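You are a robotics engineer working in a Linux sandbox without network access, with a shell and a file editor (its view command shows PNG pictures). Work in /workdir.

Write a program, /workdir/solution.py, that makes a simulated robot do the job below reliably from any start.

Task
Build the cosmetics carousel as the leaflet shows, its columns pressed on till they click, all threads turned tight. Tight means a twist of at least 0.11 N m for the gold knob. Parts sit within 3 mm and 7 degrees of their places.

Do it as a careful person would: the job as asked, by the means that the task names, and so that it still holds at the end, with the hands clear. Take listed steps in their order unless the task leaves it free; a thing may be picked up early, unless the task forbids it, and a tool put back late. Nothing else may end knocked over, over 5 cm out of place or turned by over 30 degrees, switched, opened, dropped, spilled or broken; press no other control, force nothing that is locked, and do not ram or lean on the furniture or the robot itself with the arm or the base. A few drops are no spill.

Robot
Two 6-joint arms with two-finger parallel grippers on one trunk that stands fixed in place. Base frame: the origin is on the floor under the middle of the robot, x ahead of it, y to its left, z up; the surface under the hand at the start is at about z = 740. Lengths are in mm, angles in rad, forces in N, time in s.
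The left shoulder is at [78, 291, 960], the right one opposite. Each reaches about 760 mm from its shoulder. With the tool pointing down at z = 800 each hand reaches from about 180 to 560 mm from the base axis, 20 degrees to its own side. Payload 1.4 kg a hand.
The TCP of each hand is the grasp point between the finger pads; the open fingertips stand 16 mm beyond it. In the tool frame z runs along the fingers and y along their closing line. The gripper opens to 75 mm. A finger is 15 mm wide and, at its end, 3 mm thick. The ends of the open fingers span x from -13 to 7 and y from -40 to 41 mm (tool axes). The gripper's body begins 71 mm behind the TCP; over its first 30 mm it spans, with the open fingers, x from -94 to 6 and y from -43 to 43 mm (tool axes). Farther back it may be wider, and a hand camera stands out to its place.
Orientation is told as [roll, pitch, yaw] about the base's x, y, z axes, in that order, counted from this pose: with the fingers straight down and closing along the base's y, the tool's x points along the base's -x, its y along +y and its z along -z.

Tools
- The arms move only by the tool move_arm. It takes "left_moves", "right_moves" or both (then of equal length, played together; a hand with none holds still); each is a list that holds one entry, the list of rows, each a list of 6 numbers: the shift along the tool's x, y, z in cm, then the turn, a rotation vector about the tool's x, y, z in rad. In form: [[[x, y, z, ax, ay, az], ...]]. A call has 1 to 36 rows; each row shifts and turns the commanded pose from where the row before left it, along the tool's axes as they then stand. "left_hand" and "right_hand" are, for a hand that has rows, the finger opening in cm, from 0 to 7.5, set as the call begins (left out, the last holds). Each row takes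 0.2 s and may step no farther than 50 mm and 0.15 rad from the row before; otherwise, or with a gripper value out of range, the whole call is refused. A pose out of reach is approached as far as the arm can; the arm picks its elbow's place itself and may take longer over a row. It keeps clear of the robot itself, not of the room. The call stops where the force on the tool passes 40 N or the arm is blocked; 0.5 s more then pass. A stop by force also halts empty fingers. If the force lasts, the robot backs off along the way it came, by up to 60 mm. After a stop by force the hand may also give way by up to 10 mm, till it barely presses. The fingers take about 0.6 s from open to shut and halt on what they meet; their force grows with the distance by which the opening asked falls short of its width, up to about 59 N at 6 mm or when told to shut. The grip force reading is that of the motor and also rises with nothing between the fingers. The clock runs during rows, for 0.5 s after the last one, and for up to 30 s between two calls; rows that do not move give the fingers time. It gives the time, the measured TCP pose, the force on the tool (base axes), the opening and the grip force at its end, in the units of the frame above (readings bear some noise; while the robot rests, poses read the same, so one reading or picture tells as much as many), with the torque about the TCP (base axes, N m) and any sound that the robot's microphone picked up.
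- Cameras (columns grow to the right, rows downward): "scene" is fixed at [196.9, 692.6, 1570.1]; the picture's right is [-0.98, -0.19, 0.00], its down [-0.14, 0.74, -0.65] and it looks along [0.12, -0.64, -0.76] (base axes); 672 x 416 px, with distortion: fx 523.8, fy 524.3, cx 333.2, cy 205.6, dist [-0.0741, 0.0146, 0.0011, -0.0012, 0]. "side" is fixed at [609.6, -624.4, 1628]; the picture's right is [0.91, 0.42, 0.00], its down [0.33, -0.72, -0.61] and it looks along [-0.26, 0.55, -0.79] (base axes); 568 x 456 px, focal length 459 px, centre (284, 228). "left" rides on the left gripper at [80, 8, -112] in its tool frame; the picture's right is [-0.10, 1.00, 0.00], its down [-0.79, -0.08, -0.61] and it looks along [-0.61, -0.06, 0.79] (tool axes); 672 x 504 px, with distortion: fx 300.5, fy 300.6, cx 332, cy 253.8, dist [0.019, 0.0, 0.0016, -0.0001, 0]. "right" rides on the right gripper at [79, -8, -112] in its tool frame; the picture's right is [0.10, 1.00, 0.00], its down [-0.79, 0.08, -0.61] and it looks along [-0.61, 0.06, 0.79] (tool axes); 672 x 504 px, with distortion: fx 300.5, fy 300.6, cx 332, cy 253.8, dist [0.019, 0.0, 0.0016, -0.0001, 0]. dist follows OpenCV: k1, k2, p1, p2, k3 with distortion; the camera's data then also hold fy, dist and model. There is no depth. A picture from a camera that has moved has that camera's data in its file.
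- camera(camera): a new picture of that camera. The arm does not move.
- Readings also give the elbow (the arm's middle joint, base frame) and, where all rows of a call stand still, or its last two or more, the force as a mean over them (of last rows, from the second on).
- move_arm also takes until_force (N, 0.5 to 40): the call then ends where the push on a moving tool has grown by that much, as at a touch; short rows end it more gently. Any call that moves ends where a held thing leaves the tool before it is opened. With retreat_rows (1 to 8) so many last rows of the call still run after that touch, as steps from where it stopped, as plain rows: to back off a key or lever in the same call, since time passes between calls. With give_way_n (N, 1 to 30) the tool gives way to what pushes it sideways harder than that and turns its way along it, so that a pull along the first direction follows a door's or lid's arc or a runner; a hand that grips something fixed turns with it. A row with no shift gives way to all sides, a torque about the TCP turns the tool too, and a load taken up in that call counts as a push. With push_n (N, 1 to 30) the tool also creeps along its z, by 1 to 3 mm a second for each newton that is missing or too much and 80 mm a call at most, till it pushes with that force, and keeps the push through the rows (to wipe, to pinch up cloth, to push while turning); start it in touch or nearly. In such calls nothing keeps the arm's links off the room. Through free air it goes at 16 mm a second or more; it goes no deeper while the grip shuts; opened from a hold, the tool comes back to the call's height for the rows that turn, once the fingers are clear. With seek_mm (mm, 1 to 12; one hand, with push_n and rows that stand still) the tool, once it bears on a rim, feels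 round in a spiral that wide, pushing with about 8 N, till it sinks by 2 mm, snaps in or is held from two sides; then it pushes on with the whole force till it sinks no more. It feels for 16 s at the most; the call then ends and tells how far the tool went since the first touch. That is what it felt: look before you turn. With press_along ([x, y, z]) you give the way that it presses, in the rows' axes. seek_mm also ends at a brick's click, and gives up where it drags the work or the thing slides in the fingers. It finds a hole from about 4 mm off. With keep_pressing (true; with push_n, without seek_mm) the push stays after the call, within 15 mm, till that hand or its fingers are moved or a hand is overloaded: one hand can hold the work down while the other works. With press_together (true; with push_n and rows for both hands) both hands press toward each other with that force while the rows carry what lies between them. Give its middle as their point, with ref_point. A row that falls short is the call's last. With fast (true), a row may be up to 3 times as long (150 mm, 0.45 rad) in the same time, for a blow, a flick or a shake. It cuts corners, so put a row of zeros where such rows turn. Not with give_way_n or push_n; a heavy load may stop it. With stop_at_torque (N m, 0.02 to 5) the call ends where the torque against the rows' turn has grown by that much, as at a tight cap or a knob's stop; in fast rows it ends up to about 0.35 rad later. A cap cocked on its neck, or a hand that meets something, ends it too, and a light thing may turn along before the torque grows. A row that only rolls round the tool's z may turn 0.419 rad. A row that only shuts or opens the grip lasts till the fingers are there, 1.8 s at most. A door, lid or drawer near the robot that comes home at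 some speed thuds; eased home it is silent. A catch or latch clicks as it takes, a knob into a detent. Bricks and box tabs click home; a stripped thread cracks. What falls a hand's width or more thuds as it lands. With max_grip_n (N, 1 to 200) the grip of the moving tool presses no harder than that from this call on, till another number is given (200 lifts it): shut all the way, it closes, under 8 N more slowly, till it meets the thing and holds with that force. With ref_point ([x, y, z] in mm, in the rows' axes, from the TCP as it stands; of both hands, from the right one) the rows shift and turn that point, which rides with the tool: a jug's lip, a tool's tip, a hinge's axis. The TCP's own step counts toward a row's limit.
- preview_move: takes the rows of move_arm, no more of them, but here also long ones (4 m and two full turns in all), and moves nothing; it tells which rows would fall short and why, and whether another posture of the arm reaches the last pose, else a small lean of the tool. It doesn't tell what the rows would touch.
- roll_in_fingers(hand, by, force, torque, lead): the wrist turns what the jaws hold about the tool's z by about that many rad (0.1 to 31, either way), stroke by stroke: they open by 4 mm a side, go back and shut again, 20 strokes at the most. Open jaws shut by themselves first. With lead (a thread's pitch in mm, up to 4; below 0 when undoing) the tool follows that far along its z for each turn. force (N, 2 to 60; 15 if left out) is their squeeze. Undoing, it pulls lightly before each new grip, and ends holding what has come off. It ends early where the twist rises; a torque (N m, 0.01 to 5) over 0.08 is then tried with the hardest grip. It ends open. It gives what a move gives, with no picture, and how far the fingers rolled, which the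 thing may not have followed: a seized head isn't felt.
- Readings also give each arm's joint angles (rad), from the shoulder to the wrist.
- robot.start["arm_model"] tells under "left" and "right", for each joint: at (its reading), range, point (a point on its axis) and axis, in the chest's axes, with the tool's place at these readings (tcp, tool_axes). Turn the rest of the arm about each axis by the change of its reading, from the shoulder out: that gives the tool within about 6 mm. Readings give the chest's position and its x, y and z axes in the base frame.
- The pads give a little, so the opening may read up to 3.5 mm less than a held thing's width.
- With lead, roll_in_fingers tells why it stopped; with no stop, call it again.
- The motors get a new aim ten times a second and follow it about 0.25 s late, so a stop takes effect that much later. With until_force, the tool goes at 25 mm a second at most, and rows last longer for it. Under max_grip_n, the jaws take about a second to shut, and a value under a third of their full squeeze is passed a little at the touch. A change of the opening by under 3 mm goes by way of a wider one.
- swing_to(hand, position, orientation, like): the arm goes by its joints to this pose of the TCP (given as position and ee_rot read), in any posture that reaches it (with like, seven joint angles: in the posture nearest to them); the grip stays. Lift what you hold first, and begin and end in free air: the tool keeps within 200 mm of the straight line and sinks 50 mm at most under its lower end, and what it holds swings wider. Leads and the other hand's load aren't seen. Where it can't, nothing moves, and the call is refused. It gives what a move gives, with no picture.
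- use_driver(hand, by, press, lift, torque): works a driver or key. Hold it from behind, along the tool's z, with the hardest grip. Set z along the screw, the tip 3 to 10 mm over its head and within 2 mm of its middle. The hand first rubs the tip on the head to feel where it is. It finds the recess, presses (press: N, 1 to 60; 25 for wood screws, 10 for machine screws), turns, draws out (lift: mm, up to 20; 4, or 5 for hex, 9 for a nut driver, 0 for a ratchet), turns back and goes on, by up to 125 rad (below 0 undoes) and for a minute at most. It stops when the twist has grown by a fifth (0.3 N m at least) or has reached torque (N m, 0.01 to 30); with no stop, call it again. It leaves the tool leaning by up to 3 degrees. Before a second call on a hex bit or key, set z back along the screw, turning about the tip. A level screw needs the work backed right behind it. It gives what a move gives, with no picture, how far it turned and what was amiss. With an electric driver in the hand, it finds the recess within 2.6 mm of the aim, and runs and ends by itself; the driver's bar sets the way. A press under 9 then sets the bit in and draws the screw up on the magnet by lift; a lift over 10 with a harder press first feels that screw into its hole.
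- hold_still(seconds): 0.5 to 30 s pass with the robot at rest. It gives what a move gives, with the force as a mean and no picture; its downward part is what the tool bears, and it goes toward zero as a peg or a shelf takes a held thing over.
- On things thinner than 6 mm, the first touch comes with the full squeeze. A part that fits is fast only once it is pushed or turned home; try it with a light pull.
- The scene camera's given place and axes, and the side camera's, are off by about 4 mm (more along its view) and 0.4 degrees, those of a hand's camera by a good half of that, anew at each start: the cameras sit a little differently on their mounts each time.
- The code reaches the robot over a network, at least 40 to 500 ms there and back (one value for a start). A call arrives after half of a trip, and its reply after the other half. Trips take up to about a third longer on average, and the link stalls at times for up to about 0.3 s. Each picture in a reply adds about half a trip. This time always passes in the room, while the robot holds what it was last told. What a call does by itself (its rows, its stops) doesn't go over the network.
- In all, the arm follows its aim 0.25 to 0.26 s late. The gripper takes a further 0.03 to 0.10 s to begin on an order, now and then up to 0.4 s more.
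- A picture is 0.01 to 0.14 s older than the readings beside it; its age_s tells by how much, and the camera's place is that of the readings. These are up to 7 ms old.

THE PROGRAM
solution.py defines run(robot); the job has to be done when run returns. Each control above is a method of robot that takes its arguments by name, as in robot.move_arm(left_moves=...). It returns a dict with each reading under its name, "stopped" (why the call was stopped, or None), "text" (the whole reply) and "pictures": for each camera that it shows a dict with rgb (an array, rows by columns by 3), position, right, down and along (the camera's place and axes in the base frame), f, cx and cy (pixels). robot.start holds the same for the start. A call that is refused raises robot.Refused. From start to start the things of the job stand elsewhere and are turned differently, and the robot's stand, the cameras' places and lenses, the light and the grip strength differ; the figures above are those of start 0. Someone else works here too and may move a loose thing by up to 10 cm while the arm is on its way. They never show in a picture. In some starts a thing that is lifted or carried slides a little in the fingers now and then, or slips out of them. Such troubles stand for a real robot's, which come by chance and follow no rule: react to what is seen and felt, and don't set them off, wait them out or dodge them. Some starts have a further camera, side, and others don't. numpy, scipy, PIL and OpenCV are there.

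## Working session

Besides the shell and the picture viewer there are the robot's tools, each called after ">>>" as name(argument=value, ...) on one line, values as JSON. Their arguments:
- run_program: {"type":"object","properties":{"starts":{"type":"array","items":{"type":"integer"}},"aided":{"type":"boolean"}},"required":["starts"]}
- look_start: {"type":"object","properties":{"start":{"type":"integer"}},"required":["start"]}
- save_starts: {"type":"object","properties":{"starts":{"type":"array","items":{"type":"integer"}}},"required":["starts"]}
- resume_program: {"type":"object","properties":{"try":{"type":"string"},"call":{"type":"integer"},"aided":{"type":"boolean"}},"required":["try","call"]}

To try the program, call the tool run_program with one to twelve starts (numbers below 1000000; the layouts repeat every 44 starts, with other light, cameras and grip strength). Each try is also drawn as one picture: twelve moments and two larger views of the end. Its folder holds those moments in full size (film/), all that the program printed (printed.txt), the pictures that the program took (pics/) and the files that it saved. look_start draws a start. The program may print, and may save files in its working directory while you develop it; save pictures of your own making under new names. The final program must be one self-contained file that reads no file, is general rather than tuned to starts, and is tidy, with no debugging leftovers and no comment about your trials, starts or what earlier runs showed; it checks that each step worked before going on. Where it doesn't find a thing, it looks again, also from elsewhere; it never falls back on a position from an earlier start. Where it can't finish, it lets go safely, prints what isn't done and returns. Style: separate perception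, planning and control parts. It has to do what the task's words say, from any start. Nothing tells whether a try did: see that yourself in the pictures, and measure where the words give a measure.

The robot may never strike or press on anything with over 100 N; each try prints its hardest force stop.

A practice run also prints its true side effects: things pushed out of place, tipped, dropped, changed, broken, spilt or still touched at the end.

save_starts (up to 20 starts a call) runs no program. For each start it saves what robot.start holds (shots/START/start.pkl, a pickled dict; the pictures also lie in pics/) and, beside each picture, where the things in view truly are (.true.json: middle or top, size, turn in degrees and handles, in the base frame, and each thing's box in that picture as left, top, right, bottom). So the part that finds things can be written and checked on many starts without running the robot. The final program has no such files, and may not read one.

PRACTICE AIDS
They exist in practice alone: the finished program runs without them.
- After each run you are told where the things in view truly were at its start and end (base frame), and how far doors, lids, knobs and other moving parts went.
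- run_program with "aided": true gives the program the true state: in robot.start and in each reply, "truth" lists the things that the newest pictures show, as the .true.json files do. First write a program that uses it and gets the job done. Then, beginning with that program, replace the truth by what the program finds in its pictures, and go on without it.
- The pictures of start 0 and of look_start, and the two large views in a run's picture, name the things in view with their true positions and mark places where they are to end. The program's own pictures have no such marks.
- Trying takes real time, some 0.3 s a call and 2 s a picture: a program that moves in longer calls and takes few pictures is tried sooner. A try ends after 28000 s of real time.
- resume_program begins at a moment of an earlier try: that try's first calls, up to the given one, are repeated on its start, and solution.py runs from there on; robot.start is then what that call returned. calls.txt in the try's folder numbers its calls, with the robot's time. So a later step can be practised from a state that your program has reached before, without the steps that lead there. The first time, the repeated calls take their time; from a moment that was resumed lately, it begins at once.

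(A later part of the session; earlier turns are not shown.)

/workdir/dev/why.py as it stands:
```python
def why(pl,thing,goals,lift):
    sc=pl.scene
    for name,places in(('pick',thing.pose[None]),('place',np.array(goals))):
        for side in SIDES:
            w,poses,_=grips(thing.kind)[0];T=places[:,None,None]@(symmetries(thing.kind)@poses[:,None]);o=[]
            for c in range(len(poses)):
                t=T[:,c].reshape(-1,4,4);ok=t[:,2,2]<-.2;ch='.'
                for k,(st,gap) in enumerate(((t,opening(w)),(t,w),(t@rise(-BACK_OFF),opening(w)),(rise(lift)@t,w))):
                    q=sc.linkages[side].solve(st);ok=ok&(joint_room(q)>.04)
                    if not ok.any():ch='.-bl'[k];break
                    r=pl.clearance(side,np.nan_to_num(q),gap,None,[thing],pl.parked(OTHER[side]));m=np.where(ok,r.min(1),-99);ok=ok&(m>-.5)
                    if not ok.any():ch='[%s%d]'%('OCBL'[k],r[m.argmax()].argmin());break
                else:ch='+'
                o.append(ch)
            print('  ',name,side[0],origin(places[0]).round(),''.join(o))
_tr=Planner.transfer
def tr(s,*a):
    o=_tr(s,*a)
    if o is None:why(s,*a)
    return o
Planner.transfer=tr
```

```bash
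cd /workdir; sed -n 1,330p dev/src/d_perception.py
```

```text
# ======================================================================================
# Perception
# ======================================================================================

# Colours as log(red / green) and log(blue / green) with their spreads, and the range of the
# brightness as a log ratio to the mat's.
COLOURS = {
    "green": (-0.19, -0.12, 0.08, 0.07, -1.5, 1.0),
    "pink": (0.44, 0.02, 0.2, 0.12, -1.2, 2.0),
    "bamboo": (0.2, -0.45, 0.14, 0.19, -1.0, 2.0),
    "gold": (0.14, -0.72, 0.22, 0.36, -1.5, 2.5),
    "white": (0.03, -0.065, 0.08, 0.05, 0.15, 2.5),
    "grey": (-0.01, 0.005, 0.07, 0.06, -0.35, 0.4),
    "black": (-0.01, -0.02, 0.08, 0.07, -3.0, -0.1),
}
WARM = ("pink", "bamboo", "pink bamboo", "gold")
FAINT = ("grey", "black", "gold")  # colours whose outlines are hard to place
FINGER_HULLS = (
    [(6, -1, 12.5), (6, 2, 11), (-7, -1, 12), (-7, 2, 11), (6.4, -1, -16), (6.4, 6.5, -16), (-30, 0, -16)],
    [(6.4, -1, -16), (6.4, 6.5, -16), (-30, 0, -16), (6.6, 22, -54), (7, 0, -66), (7, 24, -66), (-70, 0, -66)])
HAND_ROW = 362  # the gripper's body fills the hand camera's picture from this row down
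SLIDE = np.array([2, 0.5, 2, 0.015, 0.05, 0.015])  # how a thing tends to move between the fingers
CELL = 3.0
FLOOR = np.stack(np.meshgrid(np.arange(120, 840, CELL), np.arange(-690, 570, CELL), 0.0, indexing="ij"), -1)[:, :, 0]


def camera_pose(picture):
    pose = shift(picture["position"])
    axes = np.transpose([picture["right"], picture["down"], picture["along"]])
    pose[:3, :3] = Rotation.from_matrix(axes).as_matrix()
    return pose


def sample(image, pixels, interpolation=cv2.INTER_LINEAR):
    """The image's values at an array of pixels; zero outside it."""
    flat = pixels.reshape(-1, pixels.shape[-2], 2).astype(np.float32)
    return cv2.remap(image, flat, None, interpolation).reshape(pixels.shape[:-1] + image.shape[2:])


class View:
    """A hand camera's picture, and the posture in which it was taken."""

    def __init__(self, picture, arm, linkage):
        self.side, self.q, self.slack = arm.side, arm.q, arm.slack
        self.focal = np.array([picture["f"], picture.get("fy", picture["f"])])
        self.centre = np.array([picture["cx"], picture["cy"]])
        self.distortion = picture.get("dist", np.zeros(5))
        self.rgb = cv2.GaussianBlur(picture["rgb"].astype(np.float32), (0, 0), 0.7)
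        self.locate(linkage)
        self.open = np.ones(self.rgb.shape[:2], np.float32)
        self.open[HAND_ROW:] = 0
        tool = linkage.tool(self.q, self.slack)
        for side, hull in itertools.product((1, -1), FINGER_HULLS):
            self.cover(self.open, placed(tool, (np.array(hull) + [0, arm.gap / 2, 0]) * [1, side, 1]))
        self.beside_fingers = cv2.erode(self.open, np.ones((9, 9)), borderValue=0)
        self.open = self.beside_fingers.copy()
        self.balance_colours()

    def locate(self, linkage):
        self.pose = linkage.camera(self.q, self.slack)
        self.eye = origin(self.pose)

    def balance_colours(self):
        """Takes the grey gripper as the measure of the colour cast, the mat as that of the light."""
        grey = self.rgb[HAND_ROW + 30:HAND_ROW + 110, 230:440].mean(axis=(0, 1))
        red, green, blue = cv2.split(cv2.log(cv2.GaussianBlur(self.rgb, (0, 0), 0.7) * (grey.mean() / grey) + 3))
        self.tints = np.dstack([red - green, blue - green, (red + green + blue) / 3])
        mat = (red - green < -0.12) & (blue - green < -0.05)
        self.tints[..., 2] -= np.median(self.tints[mat, 2]) if mat.sum() > 2000 else np.log(60)

    def colour(self, names, pixels):
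        """How much each of the pixels looks like any of the named colours, from 0 to 1."""
        redness, blueness, brightness = np.moveaxis(sample(self.tints, pixels), -1, 0)
        misses = [((redness - red) / red_spread) ** 2 + ((blueness - blue) / blue_spread) ** 2
                  + ((brightness - np.clip(brightness, dark, light)) / 0.15) ** 2
                  for red, blue, red_spread, blue_spread, dark, light in map(COLOURS.get, names.split())]
        return 1 / (1 + (np.min(misses, axis=0) / 1.6) ** 3)

    def project(self, points):
        local = (points - self.eye) @ self.pose[:3, :3]
        depth = np.maximum(local[..., 2], 1.0)
        x, y = np.clip(local[..., 0] / depth, -4, 4), np.clip(local[..., 1] / depth, -4, 4)
        k1, k2, p1, p2 = self.distortion[:4]
        r = x * x + y * y
        swell = 1 + k1 * r + k2 * r * r
        return np.stack([x * swell + 2 * p1 * x * y + p2 * (r + 2 * x * x),
                         y * swell + 2 * p2 * x * y + p1 * (r + 2 * y * y)], axis=-1) * self.focal + self.centre

    def cover(self, mask, points):
        cv2.fillConvexPoly(mask, cv2.convexHull(np.round(self.project(points)).astype(np.int32)), 0)

    def leave_out(self, centres, radii):
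        """Takes balls out of the open part of the picture."""
        depths = (centres - self.eye) @ self.pose[:3, 2]
        for pixel, radius, depth in zip(self.project(centres), radii, depths):
            if depth > 2 * radius:
                cv2.circle(self.open, np.round(pixel).astype(int), int(self.focal[0] * (radius + 3) / depth), 0, -1)

    def shows(self, points, bodies):
        """Which points lie in the open part of the picture with none of the bodies before them."""
        shown = sample(self.open, self.project(points)) > 0.99
        middle = points.mean(axis=0)
        ray, spread = self.eye - middle, norm(points - middle).max()
        for shape, pose in bodies:
            away = placed(pose, [shape.centre])[0] - middle
            aside = norm(away - np.clip(away @ ray / (ray @ ray), 0, 1) * ray)
            if shown.any() and aside < shape.size + spread:
                local = placed(inverse(pose), np.r_[[self.eye], points[shown]])
                shown[shown] = ~shape.hides(local[0], local[1:])
        return shown

    def tinted(self, shape, pose, bodies):
        """Whether the picture has a body's colour where it should show that body."""
        points = placed(pose, shape.inside)
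        shown = self.shows(points, bodies)
        return self.colour(shape.colour, self.project(points)) @ shown >= 0.2 * shown.sum()

    def visible_edges(self, shape, pose, bodies):
        """The edge samples that this view shows, and their share of all that face it."""
        edges = shape.edges
        eye = placed(inverse(pose), [self.eye])[0]
        toward = unit(eye - edges[:, :3])
        first, second = np.sum(toward * edges[:, 6:9], axis=1), np.sum(toward * edges[:, 9:12], axis=1)
        crease = (np.minimum(first, second) > 0) & (np.sum(edges[:, 6:9] * edges[:, 9:12], axis=1) < 0.5)
        end_on = np.abs(np.sum(toward * edges[:, 3:6], axis=1)) > 0.97
        sliver = (np.maximum(first, second) < 0.12) & (np.minimum(first, second) < -0.7)
        edges = edges[((first * second < 0) | crease) & ~end_on & ~sliver]
        edges = edges[~shape.hides(eye, edges[:, :3])]
        shown = edges[self.shows(placed(pose, edges[:, :3]), bodies)] if len(edges) else edges
        return shown, shown[:, 12].sum() / (edges[:, 12].sum() + 1e-9)

    def edge_profiles(self, edges, pose, offsets, colour):
        """How strong an edge the picture shows at each offset across each sample, and by how many
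        pixels a twist of the body moves the sample across itself."""
        points, rotation = placed(pose, edges[:, :3]), pose[:3, :3]
        pixels = self.project(points)
        slopes = (self.project(points + 0.01 * np.eye(3)[:, None]) - pixels) / 0.01
        along = unit(np.einsum("ni,inp->np", edges[:, 3:6] @ rotation.T, slopes))
        across = along[:, ::-1] * [1, -1]
        gain = np.einsum("np,inp->ni", across, slopes)
        outward = np.where(np.sum(gain * (edges[:, 9:12] @ rotation.T), axis=1) < 0, -1, 1)[:, None]
        across, gain = across * outward, gain * outward
        stations = np.r_[offsets[0] - 0.5, offsets, offsets[-1] + 0.5]
        line = pixels[:, None] + stations[:, None] * across[:, None]
        values = sum(sample(self.rgb, line + step * along[:, None], cv2.INTER_CUBIC) for step in (-1, 0, 1))
        values = np.maximum(values / 3, 0)
        red, green, blue = np.moveaxis(values[:, 2:] - values[:, :-2], -1, 0)
        light = (red + green + blue) / 3
        strength = np.sqrt(light ** 2 + 1.5 * (red - green) ** 2 + 0.7 * (blue - green) ** 2)
        strength *= np.where(edges[:, 13:] * light > 0, 0.2, 1)
        strength /= cv2.blur(values.mean(axis=2), (21, 1))[:, 1:-1] + 20
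        if colour == "gold":
            yellow = np.log((values[..., 0] + values[..., 1]) / 2 + 12) - np.log(values[..., 2] + 12)
            strength = np.where(edges[:, 13:], strength, 0.5 * np.abs(yellow[:, 2:] - yellow[:, :-2]) + 0.1 * strength)
        return strength * sample(self.open, line[:, 1:-1]), np.c_[gain, np.cross(points - origin(pose), gain)]


class Fit:
    """Fits a shape's edges to one or more views, from a guess of its pose and that guess's covariance.

    Afterwards, pose is the best pose, support the share of the visible edges that were found there,
    and shown the share of the edges that are visible. The pictures alone say that rows times the
    twist from the guess equals values, with noise of size one.
    """

    def __init__(self, shape, guess, covariance, views, bodies):
        self.shape, self.guess, self.views, self.bodies = shape, guess, views, bodies
        self.covariance = covariance + np.diag(np.repeat([1e-4, 1e-8], 3))
        self.twist, self.pose, self.support, self.spread = np.zeros(6), guess, 0.0, 0.0
        if self.choose_edges():
            self.search()
            if self.choose_edges():
                for reach in (3.0, 2.0, 1.5):
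                    self.refine(reach)

    def choose_edges(self):
        seen = [(view, *view.visible_edges(self.shape, self.pose, self.bodies)) for view in self.views]
        seen = [sight for sight in seen if len(sight[1]) >= 10]
        self.seen = [(view, edges) for view, edges, _ in seen]
        self.shown = max((share for _, _, share in seen), default=0.0)
        self.weights = np.concatenate([edges[:, 12] for _, edges in self.seen] or [[]])
        return bool(self.seen)

    def profiles(self, reach):
        offsets = np.arange(-reach, reach + 0.1, 0.5)
        strengths, gains = zip(*(view.edge_profiles(edges, self.pose, offsets, self.shape.colour)
                                 for view, edges in self.seen))
        return offsets, np.vstack(strengths), np.vstack(gains)

    def search(self):
        """Tries random twists, ever nearer to the best so far, against blurred edge profiles."""
        root = np.linalg.cholesky(self.covariance)
        spread = self.spread = np.percentile(norm(self.profiles(0.5)[2] @ root), 85)
        if spread < 0.9:
            return
        offsets, strength, gain = self.profiles(min(45, np.ceil(3 * spread + 2)))
        strength = np.tanh(strength / 0.07).astype(np.float32)
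        strength[:, [0, -1]] = 0
        random, best, scale = np.random.default_rng(0), np.zeros((1, 6)), 1.1
        while scale * spread > 0.5:
            blurred = cv2.GaussianBlur(strength, (0, 1), max(0.5, 0.5 * scale * spread))
            tries = np.r_[best, best[random.integers(len(best), size=500)] + scale * random.normal(size=(500, 6))]
            columns = np.clip(np.rint(2 * (tries @ (gain @ root).T - offsets[0])), 0, len(offsets) - 1).astype(int)
            score = blurred[np.arange(len(gain)), columns] @ self.weights / self.weights.sum()
            best, scale = tries[np.argsort(0.002 * norm(tries) ** 2 - score)[:12]], 0.6 * scale
        self.twist = root @ best[0]
        self.pose = twisted(self.guess, self.twist)

    def refine(self, reach):
        """Moves the pose to the edges that lie within reach pixels, giving outliers little say."""
        offsets, strength, gain = self.profiles(reach + 0.5)
        inner = strength[:, 1:-1]
        peaks = inner * (inner >= strength[:, :-2]) * (inner > strength[:, 2:])
        best = np.argmax(peaks * np.exp(-0.85 * (offsets[1:-1] / reach) ** 2), axis=1)
        before, peak, after = (strength[np.arange(len(best)), best + i] for i in range(3))
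        found = np.clip((peak - 0.012) / 0.03, 0, 1) * (peaks.max(axis=1) > 0)
        between = np.clip(0.25 * (before - after) / np.minimum(before - 2 * peak + after, -1e-9), -0.5, 0.5)
        target = offsets[best + 1] + between + gain @ self.twist
        noise = np.hypot(0.22, 0.1 * norm(gain[:, :3]))
        prior = np.linalg.inv(self.covariance)
        for _ in range(5):
            miss = target - gain @ self.twist
            say = np.sqrt(self.weights * found / (1 + (3 * miss / reach) ** 2)) / noise
            rows, values = gain * say[:, None], target * say
            self.twist = np.linalg.solve(rows.T @ rows + prior, rows.T @ values)
        basis, self.rows = np.linalg.qr(rows)
        self.values = basis.T @ values
        self.pose = twisted(self.guess, self.twist)
        self.support = np.average(np.sqrt(found) / (1 + (miss / (2.6 * noise)) ** 4), weights=self.weights)


def colour_share(views, colour, points, masks):
    """How much each point has the colour in the views that show it; 0 if none does."""
    total, count = 0.0, 0.3
    for view, mask in zip(views, masks):
        pixels = view.project(points)
        shown = sample(mask, pixels)
        total, count = total + shown * view.colour(colour, pixels), count + shown
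    return total / count


def find_mat(views):
    """The mat as a body, or None."""
    green = colour_share(views, "green", FLOOR + MAT_TOP * UP, [view.open for view in views])
    mask = cv2.morphologyEx((green > 0.45).astype(np.uint8), cv2.MORPH_OPEN, np.ones((4, 4)))
    if mask.sum() < 1000:
        return None
    patches = cv2.connectedComponents(cv2.dilate(mask, np.ones((9, 9))))[1] * mask
    points = FLOOR[patches == np.bincount(patches[patches > 0]).argmax()]
    yaw = wrapped(np.radians(cv2.minAreaRect(points[:, :2].astype(np.float32))[2]), QUARTER)
    points = placed(turn(Z, -yaw), points)
    low, high = points.min(axis=0), points.max(axis=0)
    return Shape().box(*(high - low)[:2] / 2 + 1, 0, MAT_TOP).done(), turn(Z, yaw) @ shift((low + high) / 2)


def blobs(kind, views, masks, mat):
    """The places on and round the mat that look most like a blob of the kind's size and colour."""
    height, inner, outer = kind.blob
    share = colour_share(views, kind.shape.colour, FLOOR + (MAT_TOP + height) * UP, masks)
    off_mat = mat[0].distance(placed(inverse(mat[1]), FLOOR + TABLE_TOP * UP))
    steps = np.arange(-int(outer / CELL) - 3, int(outer / CELL) + 4) * CELL
    radius = np.hypot(*np.meshgrid(steps, steps))
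    disc, ring = radius <= inner, (radius >= outer) & (radius < outer + 3 * CELL)
    score = cv2.filter2D(share, -1, disc / disc.sum() - 0.7 * ring / ring.sum())
    score *= np.interp(off_mat, [10, 60, 150, 200], [1, 0.35, 0.3, 0])
    least = max(0.07, 0.45 * score.max())
    for _ in range(4):
        cell = np.unravel_index(score.argmax(), score.shape)
        if score[cell] < least:
            return
        yield FLOOR[cell]
        score[norm(FLOOR - FLOOR[cell]) < max(25, 0.6 * inner)] = 0


def hub_turned(kind, pose, views, bodies):
    """The pose of a round part, turned so that its square hub lies on the strongest edges."""
    hub = Shape(kind.shape.colour).join(kind.shape, np.eye(4))
    hub.edges = hub.edges[norm(hub.edges[:, :2]) < 18]

    def strength(turned):
        total, weight = 0.0, 1e-9
        for view in views:
            edges = view.visible_edges(hub, turned, bodies)[0]
            if len(edges):
                profiles = view.edge_profiles(edges, turned, np.array([-0.5, 0, 0.5]), hub.colour)[0]
                total += np.tanh(profiles.max(axis=1) / 0.07) @ edges[:, 12]
                weight += edges[:, 12].sum()
        return total / weight

    return max(pose @ turn(Z, np.radians(np.arange(-45, 45, 45 if kind is PLATE else 3))), key=strength)


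def stem_turned(pose, views):
    """The knob's pose, turned about its head toward the dark hole in its stem if the views show one."""
    head = KNOB.hold[0] * UP
    poses = shift(placed(pose, [head])[0]) @ resting(range(0, 360, 4), range(90, 181, 4)) @ shift(-head)
    points = placed(poses, np.r_[[0.5 * UP], 5.4 * turn(Z, np.arange(8) * np.pi / 4)[:, :3, 0]])
    darkness, count = 0.0, 1.0
    for view in views:
        facing = np.sum(unit(origin(poses) - view.eye) * poses[:, :3, 2], axis=1) > 0.5
        brightness = sample(view.tints[..., 2], view.project(points))
        darkness += facing * np.clip(brightness[:, 1:].min(axis=1) - brightness[:, 0], -0.3, 0.6)
        count += facing
    darkness /= count
    return poses[darkness.argmax()] if darkness.max() > 0.2 else pose


def detect(kind, views, bodies, mat):
    """Searches the views for a part of this kind that is none of the known bodies; gives its Fit."""
    shape = kind.shape
    masks = [view.open.copy() for view in views]
    alike = WARM if shape.colour in WARM else (shape.colour,)
    for (view, mask), (other, pose) in itertools.product(zip(views, masks), bodies):
        for hull in other.hulls(-2) if other.colour in alike else ():
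            view.cover(mask, placed(pose, hull))
    best, best_score = None, 0.0
    for spot in blobs(kind, views, masks, mat):
        probe = spot + (MAT_TOP + kind.blob[0]) * UP + kind.blob[1] * turn(Z, np.arange(6))[:, :3, 0]
        showing = [view for view in views if view.shows(probe, bodies).mean() > 0.6]
        showing = sorted(showing, key=lambda view: norm(view.eye - probe[0]))[:5]
        if not showing:
            continue
        shown_masks = [masks[views.index(view)] for view in showing]
        steps = np.linspace(-1, 1, 9) * min(24, 0.6 * shape.size)
        places = spot + np.transpose(grid(steps, steps, [TABLE_TOP, MAT_TOP] if shape.size < 50 else [MAT_TOP]))
        guesses = shift(places) @ grounded(shape, kind.rests)[:, None]
        inside = shape.inside[np.random.default_rng(0).permutation(len(shape.inside))[:40]]
        share = colour_share(showing, shape.colour, placed(guesses, inside), shown_masks).mean(axis=-1)
        share -= 0.0005 * norm(places[:, :2] - spot[:2])
        likeliest = np.argsort(-share.max(axis=1))[:8 if shape.size > 50 else 14]
```

```bash
cd /workdir; cat dev/ed.py; cat >> dev/mock.py <<'E'
    import resource;print('rss',resource.getrusage(0).ru_maxrss//1024)
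E
(ulimit -v 3500000; python dev/mock.py 38 2>&1 | tail -4 | cut -c1-300); python dev/mock.py 4 2>&1 | tail -2 | cut -c1-300
```

```text
def sub(f,a,b,n=1):
    p='/workdir/dev/src/'+f if '/' not in f else f
    s=open(p).read()
    assert s.count(a)>=1,(f,a[:60],'missing')
    assert n==0 or s.count(a)==n,(f,a[:60],s.count(a))
    open(p,'w').write(s.replace(a,b))
def cut(f,a,b,new):
    p='/workdir/dev/src/'+f if '/' not in f else f
    s=open(p).read();i=s.index(a);j=s.index(b,i+1) if b else len(s)
    open(p,'w').write(s[:i]+new+s[j:])
P,C,PL,CT,J,A='d_perception.py','c_parts.py','e_planning.py','f_control.py','g_job.py','b_arm.py'
The carousel is built.
38 41 cpu 977 s 379 110 grR30 gkR60> ltL45 tdR30 tdR45 @ltR38 tdL30 tdL45 lcL37 mtR45 ldR38 ldL38 ldR45 ldL53 scR45 stL45 scR52> scL30 bpR45 gkR26 @tdL63 @gkR60
rss 2383
4 14 cpu 834 s 326 100 grR8 ltR45 tdR8 tdR0 tdR8 tdR15 lcR15 mtR30 ldR15 ldR23 ldR0 ldR7 scR45 stR23 scR52 bpR23 gkR38 @tdL43 @gkR38
rss 160
```

```bash
cd /workdir; sed -n 330,686p dev/src/d_perception.py
```

```text
        likeliest = np.argsort(-share.max(axis=1))[:8 if shape.size > 50 else 14]
        for rest in {0, *likeliest}:
            if share[rest].max() < max(0.25, 0.75 * share.max()):
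                continue
            guess = guesses[rest, share[rest].argmax()]
            tip = min(0.13, 4.5 / shape.size)
            spread = lever(placed(guess, [shape.centre])[0], origin(guess)) * [4, 4, 4, tip, tip, 0.13]
            fit = Fit(shape, guess, spread @ spread.T, showing, bodies)
            fit = Fit(shape, fit.pose, spread @ spread.T / 4, showing, bodies)
            points = placed(fit.pose, shape.inside)
            coloured = colour_share(showing, shape.colour, points, shown_masks).mean()
            free = all(other.distance(placed(inverse(pose), points)).min() > -3 for other, pose in bodies)
            free &= len(views) == 1 or TABLE_TOP - 8 < lowest(shape, fit.pose) < MAT_TOP + 20
            score = fit.support + 0.5 * coloured
            if free and fit.support > 0.5 and fit.shown > 0.6 and coloured > 0.3 and score > best_score:
                best, best_score = fit, score
        if best and best.support > 0.65:
            break
    return best


@dataclass(eq=False)
class Thing:
    """A part in the room. Its pose is in the base frame, or in the tool's axes while it is held."""
    kind: Kind
    state: slice  # its place in the scene's covariance
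    pose: np.ndarray = None
    holder: str = None
    base: "Thing" = None  # what it sits on
    seat: np.ndarray = None  # where it belongs on that
    seen: bool = False  # whether the newest picture showed it
    misses: int = 0  # how many pictures in a row should have shown it and did not

    @property
    def shape(self):
        return self.kind.shape

    @property
    def lost(self):
        return self.pose is None or self.misses >= 2

    @property
    def seated(self):
        place = self.base.pose @ self.seat
        miss = twist_between(place, turned_like(self.pose, place, self.kind.period if self.base.kind.period else 0))
        return norm(miss[:3]) < 3 and norm(miss[3:]) < np.radians(7)


class Belief:
    """The arms' errors and all things' poses, with one Kalman filter over all of it."""

    def __init__(self, arms, pictures):
        self.arms, self.things = arms, []
        self.linkages, self.states, self.postures = {}, {}, {}
        count = len(ERROR_MEAN)
        for i, (side, arm) in enumerate(arms.items()):
            mount = inverse(arm.nominal.tool(arm.q)) @ camera_pose(pictures[side])
            self.linkages[side] = Linkage(side, mount, ERROR_MEAN)
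            self.states[side], self.postures[side] = slice(i * count, (i + 1) * count), arm.q
        self.covariance = np.diag(np.tile(ERROR_SPREAD, 2) ** 2)

    def add(self, kind, base=None, seat=None):
        size = len(self.covariance)
        self.covariance = np.pad(self.covariance, (0, 6))
        self.things.append(Thing(kind, slice(size, size + 6), base=base, seat=seat))
        return self.things[-1]

    def drift(self, side, q):
        """What was learnt of an arm's drift fades as the arm moves to another posture."""
        moved = np.maximum(np.abs(q - self.postures[side]) - 0.001, 0)
        if moved.any():
            keep = np.exp(-moved / 0.15 - norm(moved) / 0.8)
            drift = np.arange(len(self.covariance))[self.states[side]][DRIFT]
            self.covariance[drift] *= keep[:, None]
            self.covariance[:, drift] *= keep
            self.covariance[drift, drift] += (1 - keep ** 2) * ERROR_SPREAD[DRIFT] ** 2
            change = np.zeros(len(ERROR_MEAN))
            change[DRIFT] = (keep - 1) * self.linkages[side].errors[DRIFT]
            self.linkages[side], self.postures[side] = self.linkages[side].corrected(change), q

    def tool(self, side):
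        """Where the tool truly is."""
        arm = self.arms[side]
        self.drift(side, arm.q)
        return self.linkages[side].tool(arm.q, arm.slack)

    def pose(self, thing):
        return self.tool(thing.holder) @ thing.pose if thing.holder else thing.pose

    def held(self, side):
        return next((thing for thing in self.things if thing.holder == side), None)

    def stack(self, thing):
        """The thing and all that sits on it."""
        return [thing] + [upper for rider in self.things if rider.base is thing for upper in self.stack(rider)]

    def bodies(self, but=()):
        known = [thing for thing in self.things if thing.pose is not None and thing not in but]
        return [(thing.shape, self.pose(thing)) for thing in known] + [(PLATFORM, np.eye(4))]

    def put(self, thing, pose, spread):
        """Forgets a thing's past and takes a new pose for it and its stack. That pose is as uncertain
        as spread says, and as the thing that it sits on."""
        thing.pose, thing.misses = pose, 0
        follow = lever(origin(thing.base.pose), origin(pose)) if thing.base else np.zeros((6, 6))
        source = (thing.base or thing).state
        self.covariance[thing.state] = follow @ self.covariance[source]
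        self.covariance[:, thing.state] = self.covariance[:, source] @ follow.T
        self.loosen([thing], spread)
        for rider in self.things:
            if rider.base is thing:
                self.put(rider, pose @ rider.seat, [0.6, 0.5, 0.3, 0.03, 0.01, 0.01])

    def loosen(self, things, spread):
        """Allows that the things have moved as one body, by a twist of this spread about the first
        one's origin, or about the fingertips that hold it."""
        centre = PAD if things[0].holder else origin(things[0].pose)
        motion = np.zeros((len(self.covariance), 6))
        for thing in things:
            motion[thing.state] = lever(centre, origin(thing.pose)) * spread
        self.covariance += motion @ motion.T

    def spin(self, things, angle):
        """Takes in that the things have turned about the first one's axis."""
        centre = origin(things[0].pose)
        for thing in things:
            thing.pose = spun(thing.pose, centre, angle)
        self.loosen(things, [1, 1, 0.1, 0.003, 0.003, 0.03])

    def surprise(self, rows, values):
        return values @ np.linalg.solve(rows @ self.covariance @ rows.T + np.eye(len(rows)), values)

    def learn(self, rows, values):
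        """Takes in that rows times the belief's error equals values, with noise of size one."""
        cross = self.covariance @ rows.T
        gain = cross @ np.linalg.inv(rows @ cross + np.eye(len(rows)))
        change = gain @ values
        self.covariance -= gain @ cross.T
        self.covariance = (self.covariance + self.covariance.T) / 2
        for side, state in self.states.items():
            self.linkages[side] = self.linkages[side].corrected(change[state])
        for thing in self.things:
            if thing.pose is not None:
                thing.pose = twisted(thing.pose, change[thing.state])

    def level(self, thing):
        """Takes in that a thing stands flat on the mat or the table, if the pictures agree. They tell the
        shiny knob's lean only roughly."""
        rows = np.zeros((3, len(self.covariance)))
        rows[:, thing.state][:, 2:5] = np.diag([1 / 0.2, 1 / 0.002, 1 / 0.002])
        tip = np.cross(thing.pose[:3, 2], UP)[:2] / 0.002
        options = [np.r_[(top - thing.pose[2, 3]) / 0.2, tip] for top in (MAT_TOP, TABLE_TOP)]
        values = min(options, key=norm) if thing.shape.size < 56 else options[0]
        if lean_of(thing.pose) < 0.25 and (thing.kind is KNOB or self.surprise(rows, values) < 16):
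            self.learn(rows, values)

    def slopes(self, side, q, slack):
        """Map the belief's error to the twists of an arm's camera and of its tool."""
        self.drift(side, q)
        linkage = self.linkages[side]
        variants = [linkage] + [linkage.corrected(step) for step in 1e-5 * np.eye(len(ERROR_MEAN))]
        tools = np.array([variant.tool(q, slack) for variant in variants])
        cameras = tools @ twisted(linkage.mount, [variant.errors[MOUNT] for variant in variants])
        slopes = np.zeros((2, 6, len(self.covariance)))
        slopes[:, :, self.states[side]] = [twist_between(p[0], p[1:]).T / 1e-5 for p in (cameras, tools)]
        return slopes


class Scene(Belief):
    """Keeps the belief up to date from the hand cameras' pictures."""

    def __init__(self, arms, pictures):
        super().__init__(arms, pictures)
        self.mat = self.camera_slopes = None
        self.tool_slopes = {}

    def view(self, side, picture):
        view, other = View(picture, self.arms[side], self.linkages[side]), self.arms[OTHER[side]]
        view.leave_out(*robot_balls(self.linkages[other.side], other.q, other.gap))
        return view

    def focus(self, view):
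        """Prepares to measure in a view."""
        self.camera_slopes, self.tool_slopes[view.side] = self.slopes(view.side, view.q, view.slack)
        for side, arm in self.arms.items():
            if side != view.side and self.held(side):
                self.tool_slopes[side] = self.slopes(side, arm.q, arm.slack)[1]
        view.locate(self.linkages[view.side])

    def apparent(self, view, thing):
        """Maps the belief's error to the twist by which the thing seems off in this view."""
        at = origin(self.pose(thing))
        rows = -lever(view.eye, at) @ self.camera_slopes
        rows[:, thing.state] = np.eye(6)
        if thing.holder:
            tool = self.tool(thing.holder)
            rows += lever(origin(tool), at) @ self.tool_slopes[thing.holder]
            rows[:, thing.state] = axes_of(tool)
        return rows

    def track(self, view, thing, guess=None, tolerance=1):
        """Measures a thing near where it is believed or guessed to be. Gives the Fit, and learns
        from it if it is good and agrees with the belief."""
        apparent, believed = self.apparent(view, thing), self.pose(thing)
        doubt = np.diag(np.repeat([0.4, 0.004], 3) ** 2)
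        if guess is None:
            guess, doubt = believed, doubt + 2 * apparent @ self.covariance @ apparent.T
        bodies = self.bodies(but=[thing])
        fit = Fit(thing.shape, guess, doubt, [view], bodies)
        tolerance *= 2 if thing.shape.colour in FAINT else 1
        thing.seen = False
        least_support, least_shown = (0.5, 0.2) if fit.spread < 5 else (0.62, 0.3)
        if fit.support > least_support and fit.shown > least_shown and view.tinted(thing.shape, fit.pose, bodies):
            rows, values = fit.rows @ apparent, fit.values + fit.rows @ twist_between(believed, guess)
            thing.seen = self.surprise(rows / tolerance, values / tolerance) < 30
            if thing.seen:
                self.learn(rows / tolerance, values / tolerance)
                view.locate(self.linkages[view.side])
        return fit

    def follow_spin(self, view):
        """Finds out whether the carousel has spun on its foot, which its round edges don't tell."""
        tray = next(thing for thing in self.things if thing.kind is LARGE_TRAY)
        if not tray.base:
            return False
        carousel, shape = self.stack(tray), self.stack_shape(tray)
        tangent = unit(np.cross(UP, shape.edges[:, :3]))
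        shape.edges = shape.edges[(np.abs(np.sum(tangent * shape.edges[:, 3:6], axis=1)) < 0.99)
                                  & (np.sum(shape.edges[:, 6:9] * shape.edges[:, 9:12], axis=1) < 0.5)]
        doubt, bodies = np.diag([1, 1, 1, 0.005, 0.005, 0.06]) ** 2, self.bodies(but=carousel)
        unspun = Fit(shape, tray.pose, doubt, [view], bodies)
        if unspun.shown < 0.3 or unspun.support > 0.55:
            return False
        fits = [Fit(shape, pose, doubt, [view], bodies) for pose in tray.pose @ turn(Z, np.radians(range(-40, 41, 10)))]
        best = max(fits, key=lambda fit: fit.support)
        if best.support < max(0.55, unspun.support + 0.15):
            return False
        self.spin(carousel, yaw_of(inverse(tray.pose) @ best.pose))
        return True

    def follow_slide(self, view, thing):
        """Looks for a held thing in the poses into which it could have slid between the fingers."""
        tool, bodies = self.tool(thing.holder), self.bodies(but=[thing])
        sink, swing = grid([0, 6, 12], 0.15 * np.arange(-5, 6))
        slides = shift(PAD - np.outer(sink, unit(tool[2, :3] * [1, 0, 1]))) @ turn(Y, swing) @ shift(-PAD)
        spread = axes_of(tool) @ lever(PAD, origin(thing.pose)) * [3, 1, 3, 0.02, 0.08, 0.02]
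        fits = [Fit(thing.shape, pose, spread @ spread.T, [view], bodies) for pose in tool @ slides @ thing.pose]
        fits = [fit for fit in fits if fit.support > 0.65 and fit.shown > 0.3 and view.tinted(thing.shape, fit.pose, bodies)]
        if fits:
            self.put(thing, inverse(tool) @ max(fits, key=lambda fit: fit.support).pose, SLIDE)
            self.track(view, thing)

    def observe(self, view):
        """Measures all that a new view shows, allowing more leeway where a thing is not found at once."""
        self.focus(view)
        things = [thing for thing in self.things if thing.pose is not None]
        distance = {thing: norm(origin(self.pose(thing)) - view.eye) for thing in things}
        things.sort(key=lambda thing: distance[thing] / thing.shape.size)
        for thing in things:
            self.loosen([thing], np.repeat([0.06, 0.06 / thing.shape.size], 3))
        shown = {thing: self.track(view, thing).shown for thing in things}
        if self.follow_spin(view):
            shown = {thing: self.track(view, thing).shown for thing in things}
        for thing in things:
            plain = shown[thing] > (0.2 if thing.holder else 0.5) and distance[thing] < 250 + 3 * thing.shape.size
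            for leeway in (0.6, 2, 5):
                if plain and not thing.seen:
                    before = self.covariance.copy()
                    tipping = leeway if thing.holder or thing.base else 0.6
                    self.loosen(self.stack(thing), [leeway, leeway, tipping, 0.02 * tipping, 0.03 * tipping, 0.03 * leeway])
                    self.track(view, thing)
                    if not thing.seen:
                        self.covariance = before
            if plain and thing.holder and not thing.seen:
                self.follow_slide(view, thing)
            thing.misses = 0 if thing.seen else thing.misses + plain

    def find_fingers(self, side, picture):
        """Learns how the camera sits on the hand from where the picture shows the fingers."""
        view = self.view(side, picture)
        view.open[:HAND_ROW] = 1
        self.focus(view)
        tool = self.tool(side)
        apparent = self.tool_slopes[side] - lever(view.eye, origin(tool)) @ self.camera_slopes
        fit = Fit(fingers_shape(self.arms[side].gap), tool, 2 * apparent @ self.covariance @ apparent.T, [view], [])
        if fit.support > 0.6 and self.surprise(fit.rows @ apparent, fit.values) < 30:
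            self.learn(fit.rows @ apparent, fit.values)

    def calibrate(self, views):
        """Finds the arms' larger errors from the large parts, each found anew in every view. What is
        kept serves only as a starting point: the belief is left as uncertain as before."""
        prior = self.covariance.copy()
        marks = [thing for thing in self.things if thing.kind in (FOOT, LARGE_TRAY, MEDIUM_TRAY, PLATE)]
        sightings = []
        for view in views:
            view.locate(self.linkages[view.side])
            fits = [(thing, detect(thing.kind, [view], self.bodies(), self.mat)) for thing in marks]
            sightings.append([(thing, inverse(view.pose) @ fit.pose) for thing, fit in fits
                              if fit and fit.support > 0.66])
        for tolerance in (8, 2):
            unplaced = list(marks)
            for view, sighted in zip(views, sightings):
                for thing, relative in sighted:
                    self.focus(view)
                    pose = view.pose @ relative
                    if thing in unplaced:
                        unplaced.remove(thing)
                        flat = shift([*pose[:2, 3], MAT_TOP]) @ turn(Z, yaw_of(pose))
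                        self.put(thing, flat, [50, 50, 0.3 * tolerance, 0.01, 0.01, 0.3])
                    period = thing.kind.period / (2 if thing.kind is PLATE else 1)
                    self.track(view, thing, turned_like(pose, thing.pose, period), tolerance)
            self.covariance = prior.copy()
        for thing in marks:
            thing.pose = None

    def measure(self, things, views, tolerance):
        """Measures things in earlier views, which also tells where those were taken from."""
        for view in views:
            self.focus(view)
            for thing in things:
                self.track(view, thing, tolerance=tolerance)

    def search(self, things, views):
        """Looks for things, each with its stack, all over the views; measures and gives those that it finds."""
        found = []
        self.measure([thing for thing in self.things if not thing.lost and not thing.holder], views, 2)
        for thing in things:
            bodies = self.bodies(but=self.stack(thing) + [other for other in self.things if other.lost])
            fit = detect(self.stack_kind(thing), views, bodies, self.mat)
            if fit:
                pose = stem_turned(fit.pose, fit.views) if thing.kind is KNOB else fit.pose
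                if thing.kind in (PLATE, SMALL_TRAY):
                    pose = hub_turned(thing.kind, pose, fit.views, bodies)
                self.put(thing, pose, np.repeat([2, min(0.1, 2 / thing.shape.size)], 3))
                found.append(thing)
        self.measure(found, views, 1.5)
        for thing in found:
            self.level(thing)
        return found

    def stack_shape(self, thing):
        shape = Shape(thing.shape.colour).join(thing.shape, np.eye(4))
        for rider in self.things:
            if rider.base is thing:
                shape.join(self.stack_shape(rider), rider.seat)
        return shape.done()

    def stack_kind(self, thing):
        """How a thing looks with its stack. The large tray hides the foot."""
        kind = replace(thing.kind, shape=self.stack_shape(thing))
        for rider in self.things:
            if rider.base is thing and rider.kind is LARGE_TRAY:
                kind.shape.colour, kind.rests = rider.shape.colour, resting(AROUND)
                kind.blob = np.add(rider.kind.blob, [rider.seat[2, 3], 0, 0])
        return kind
```

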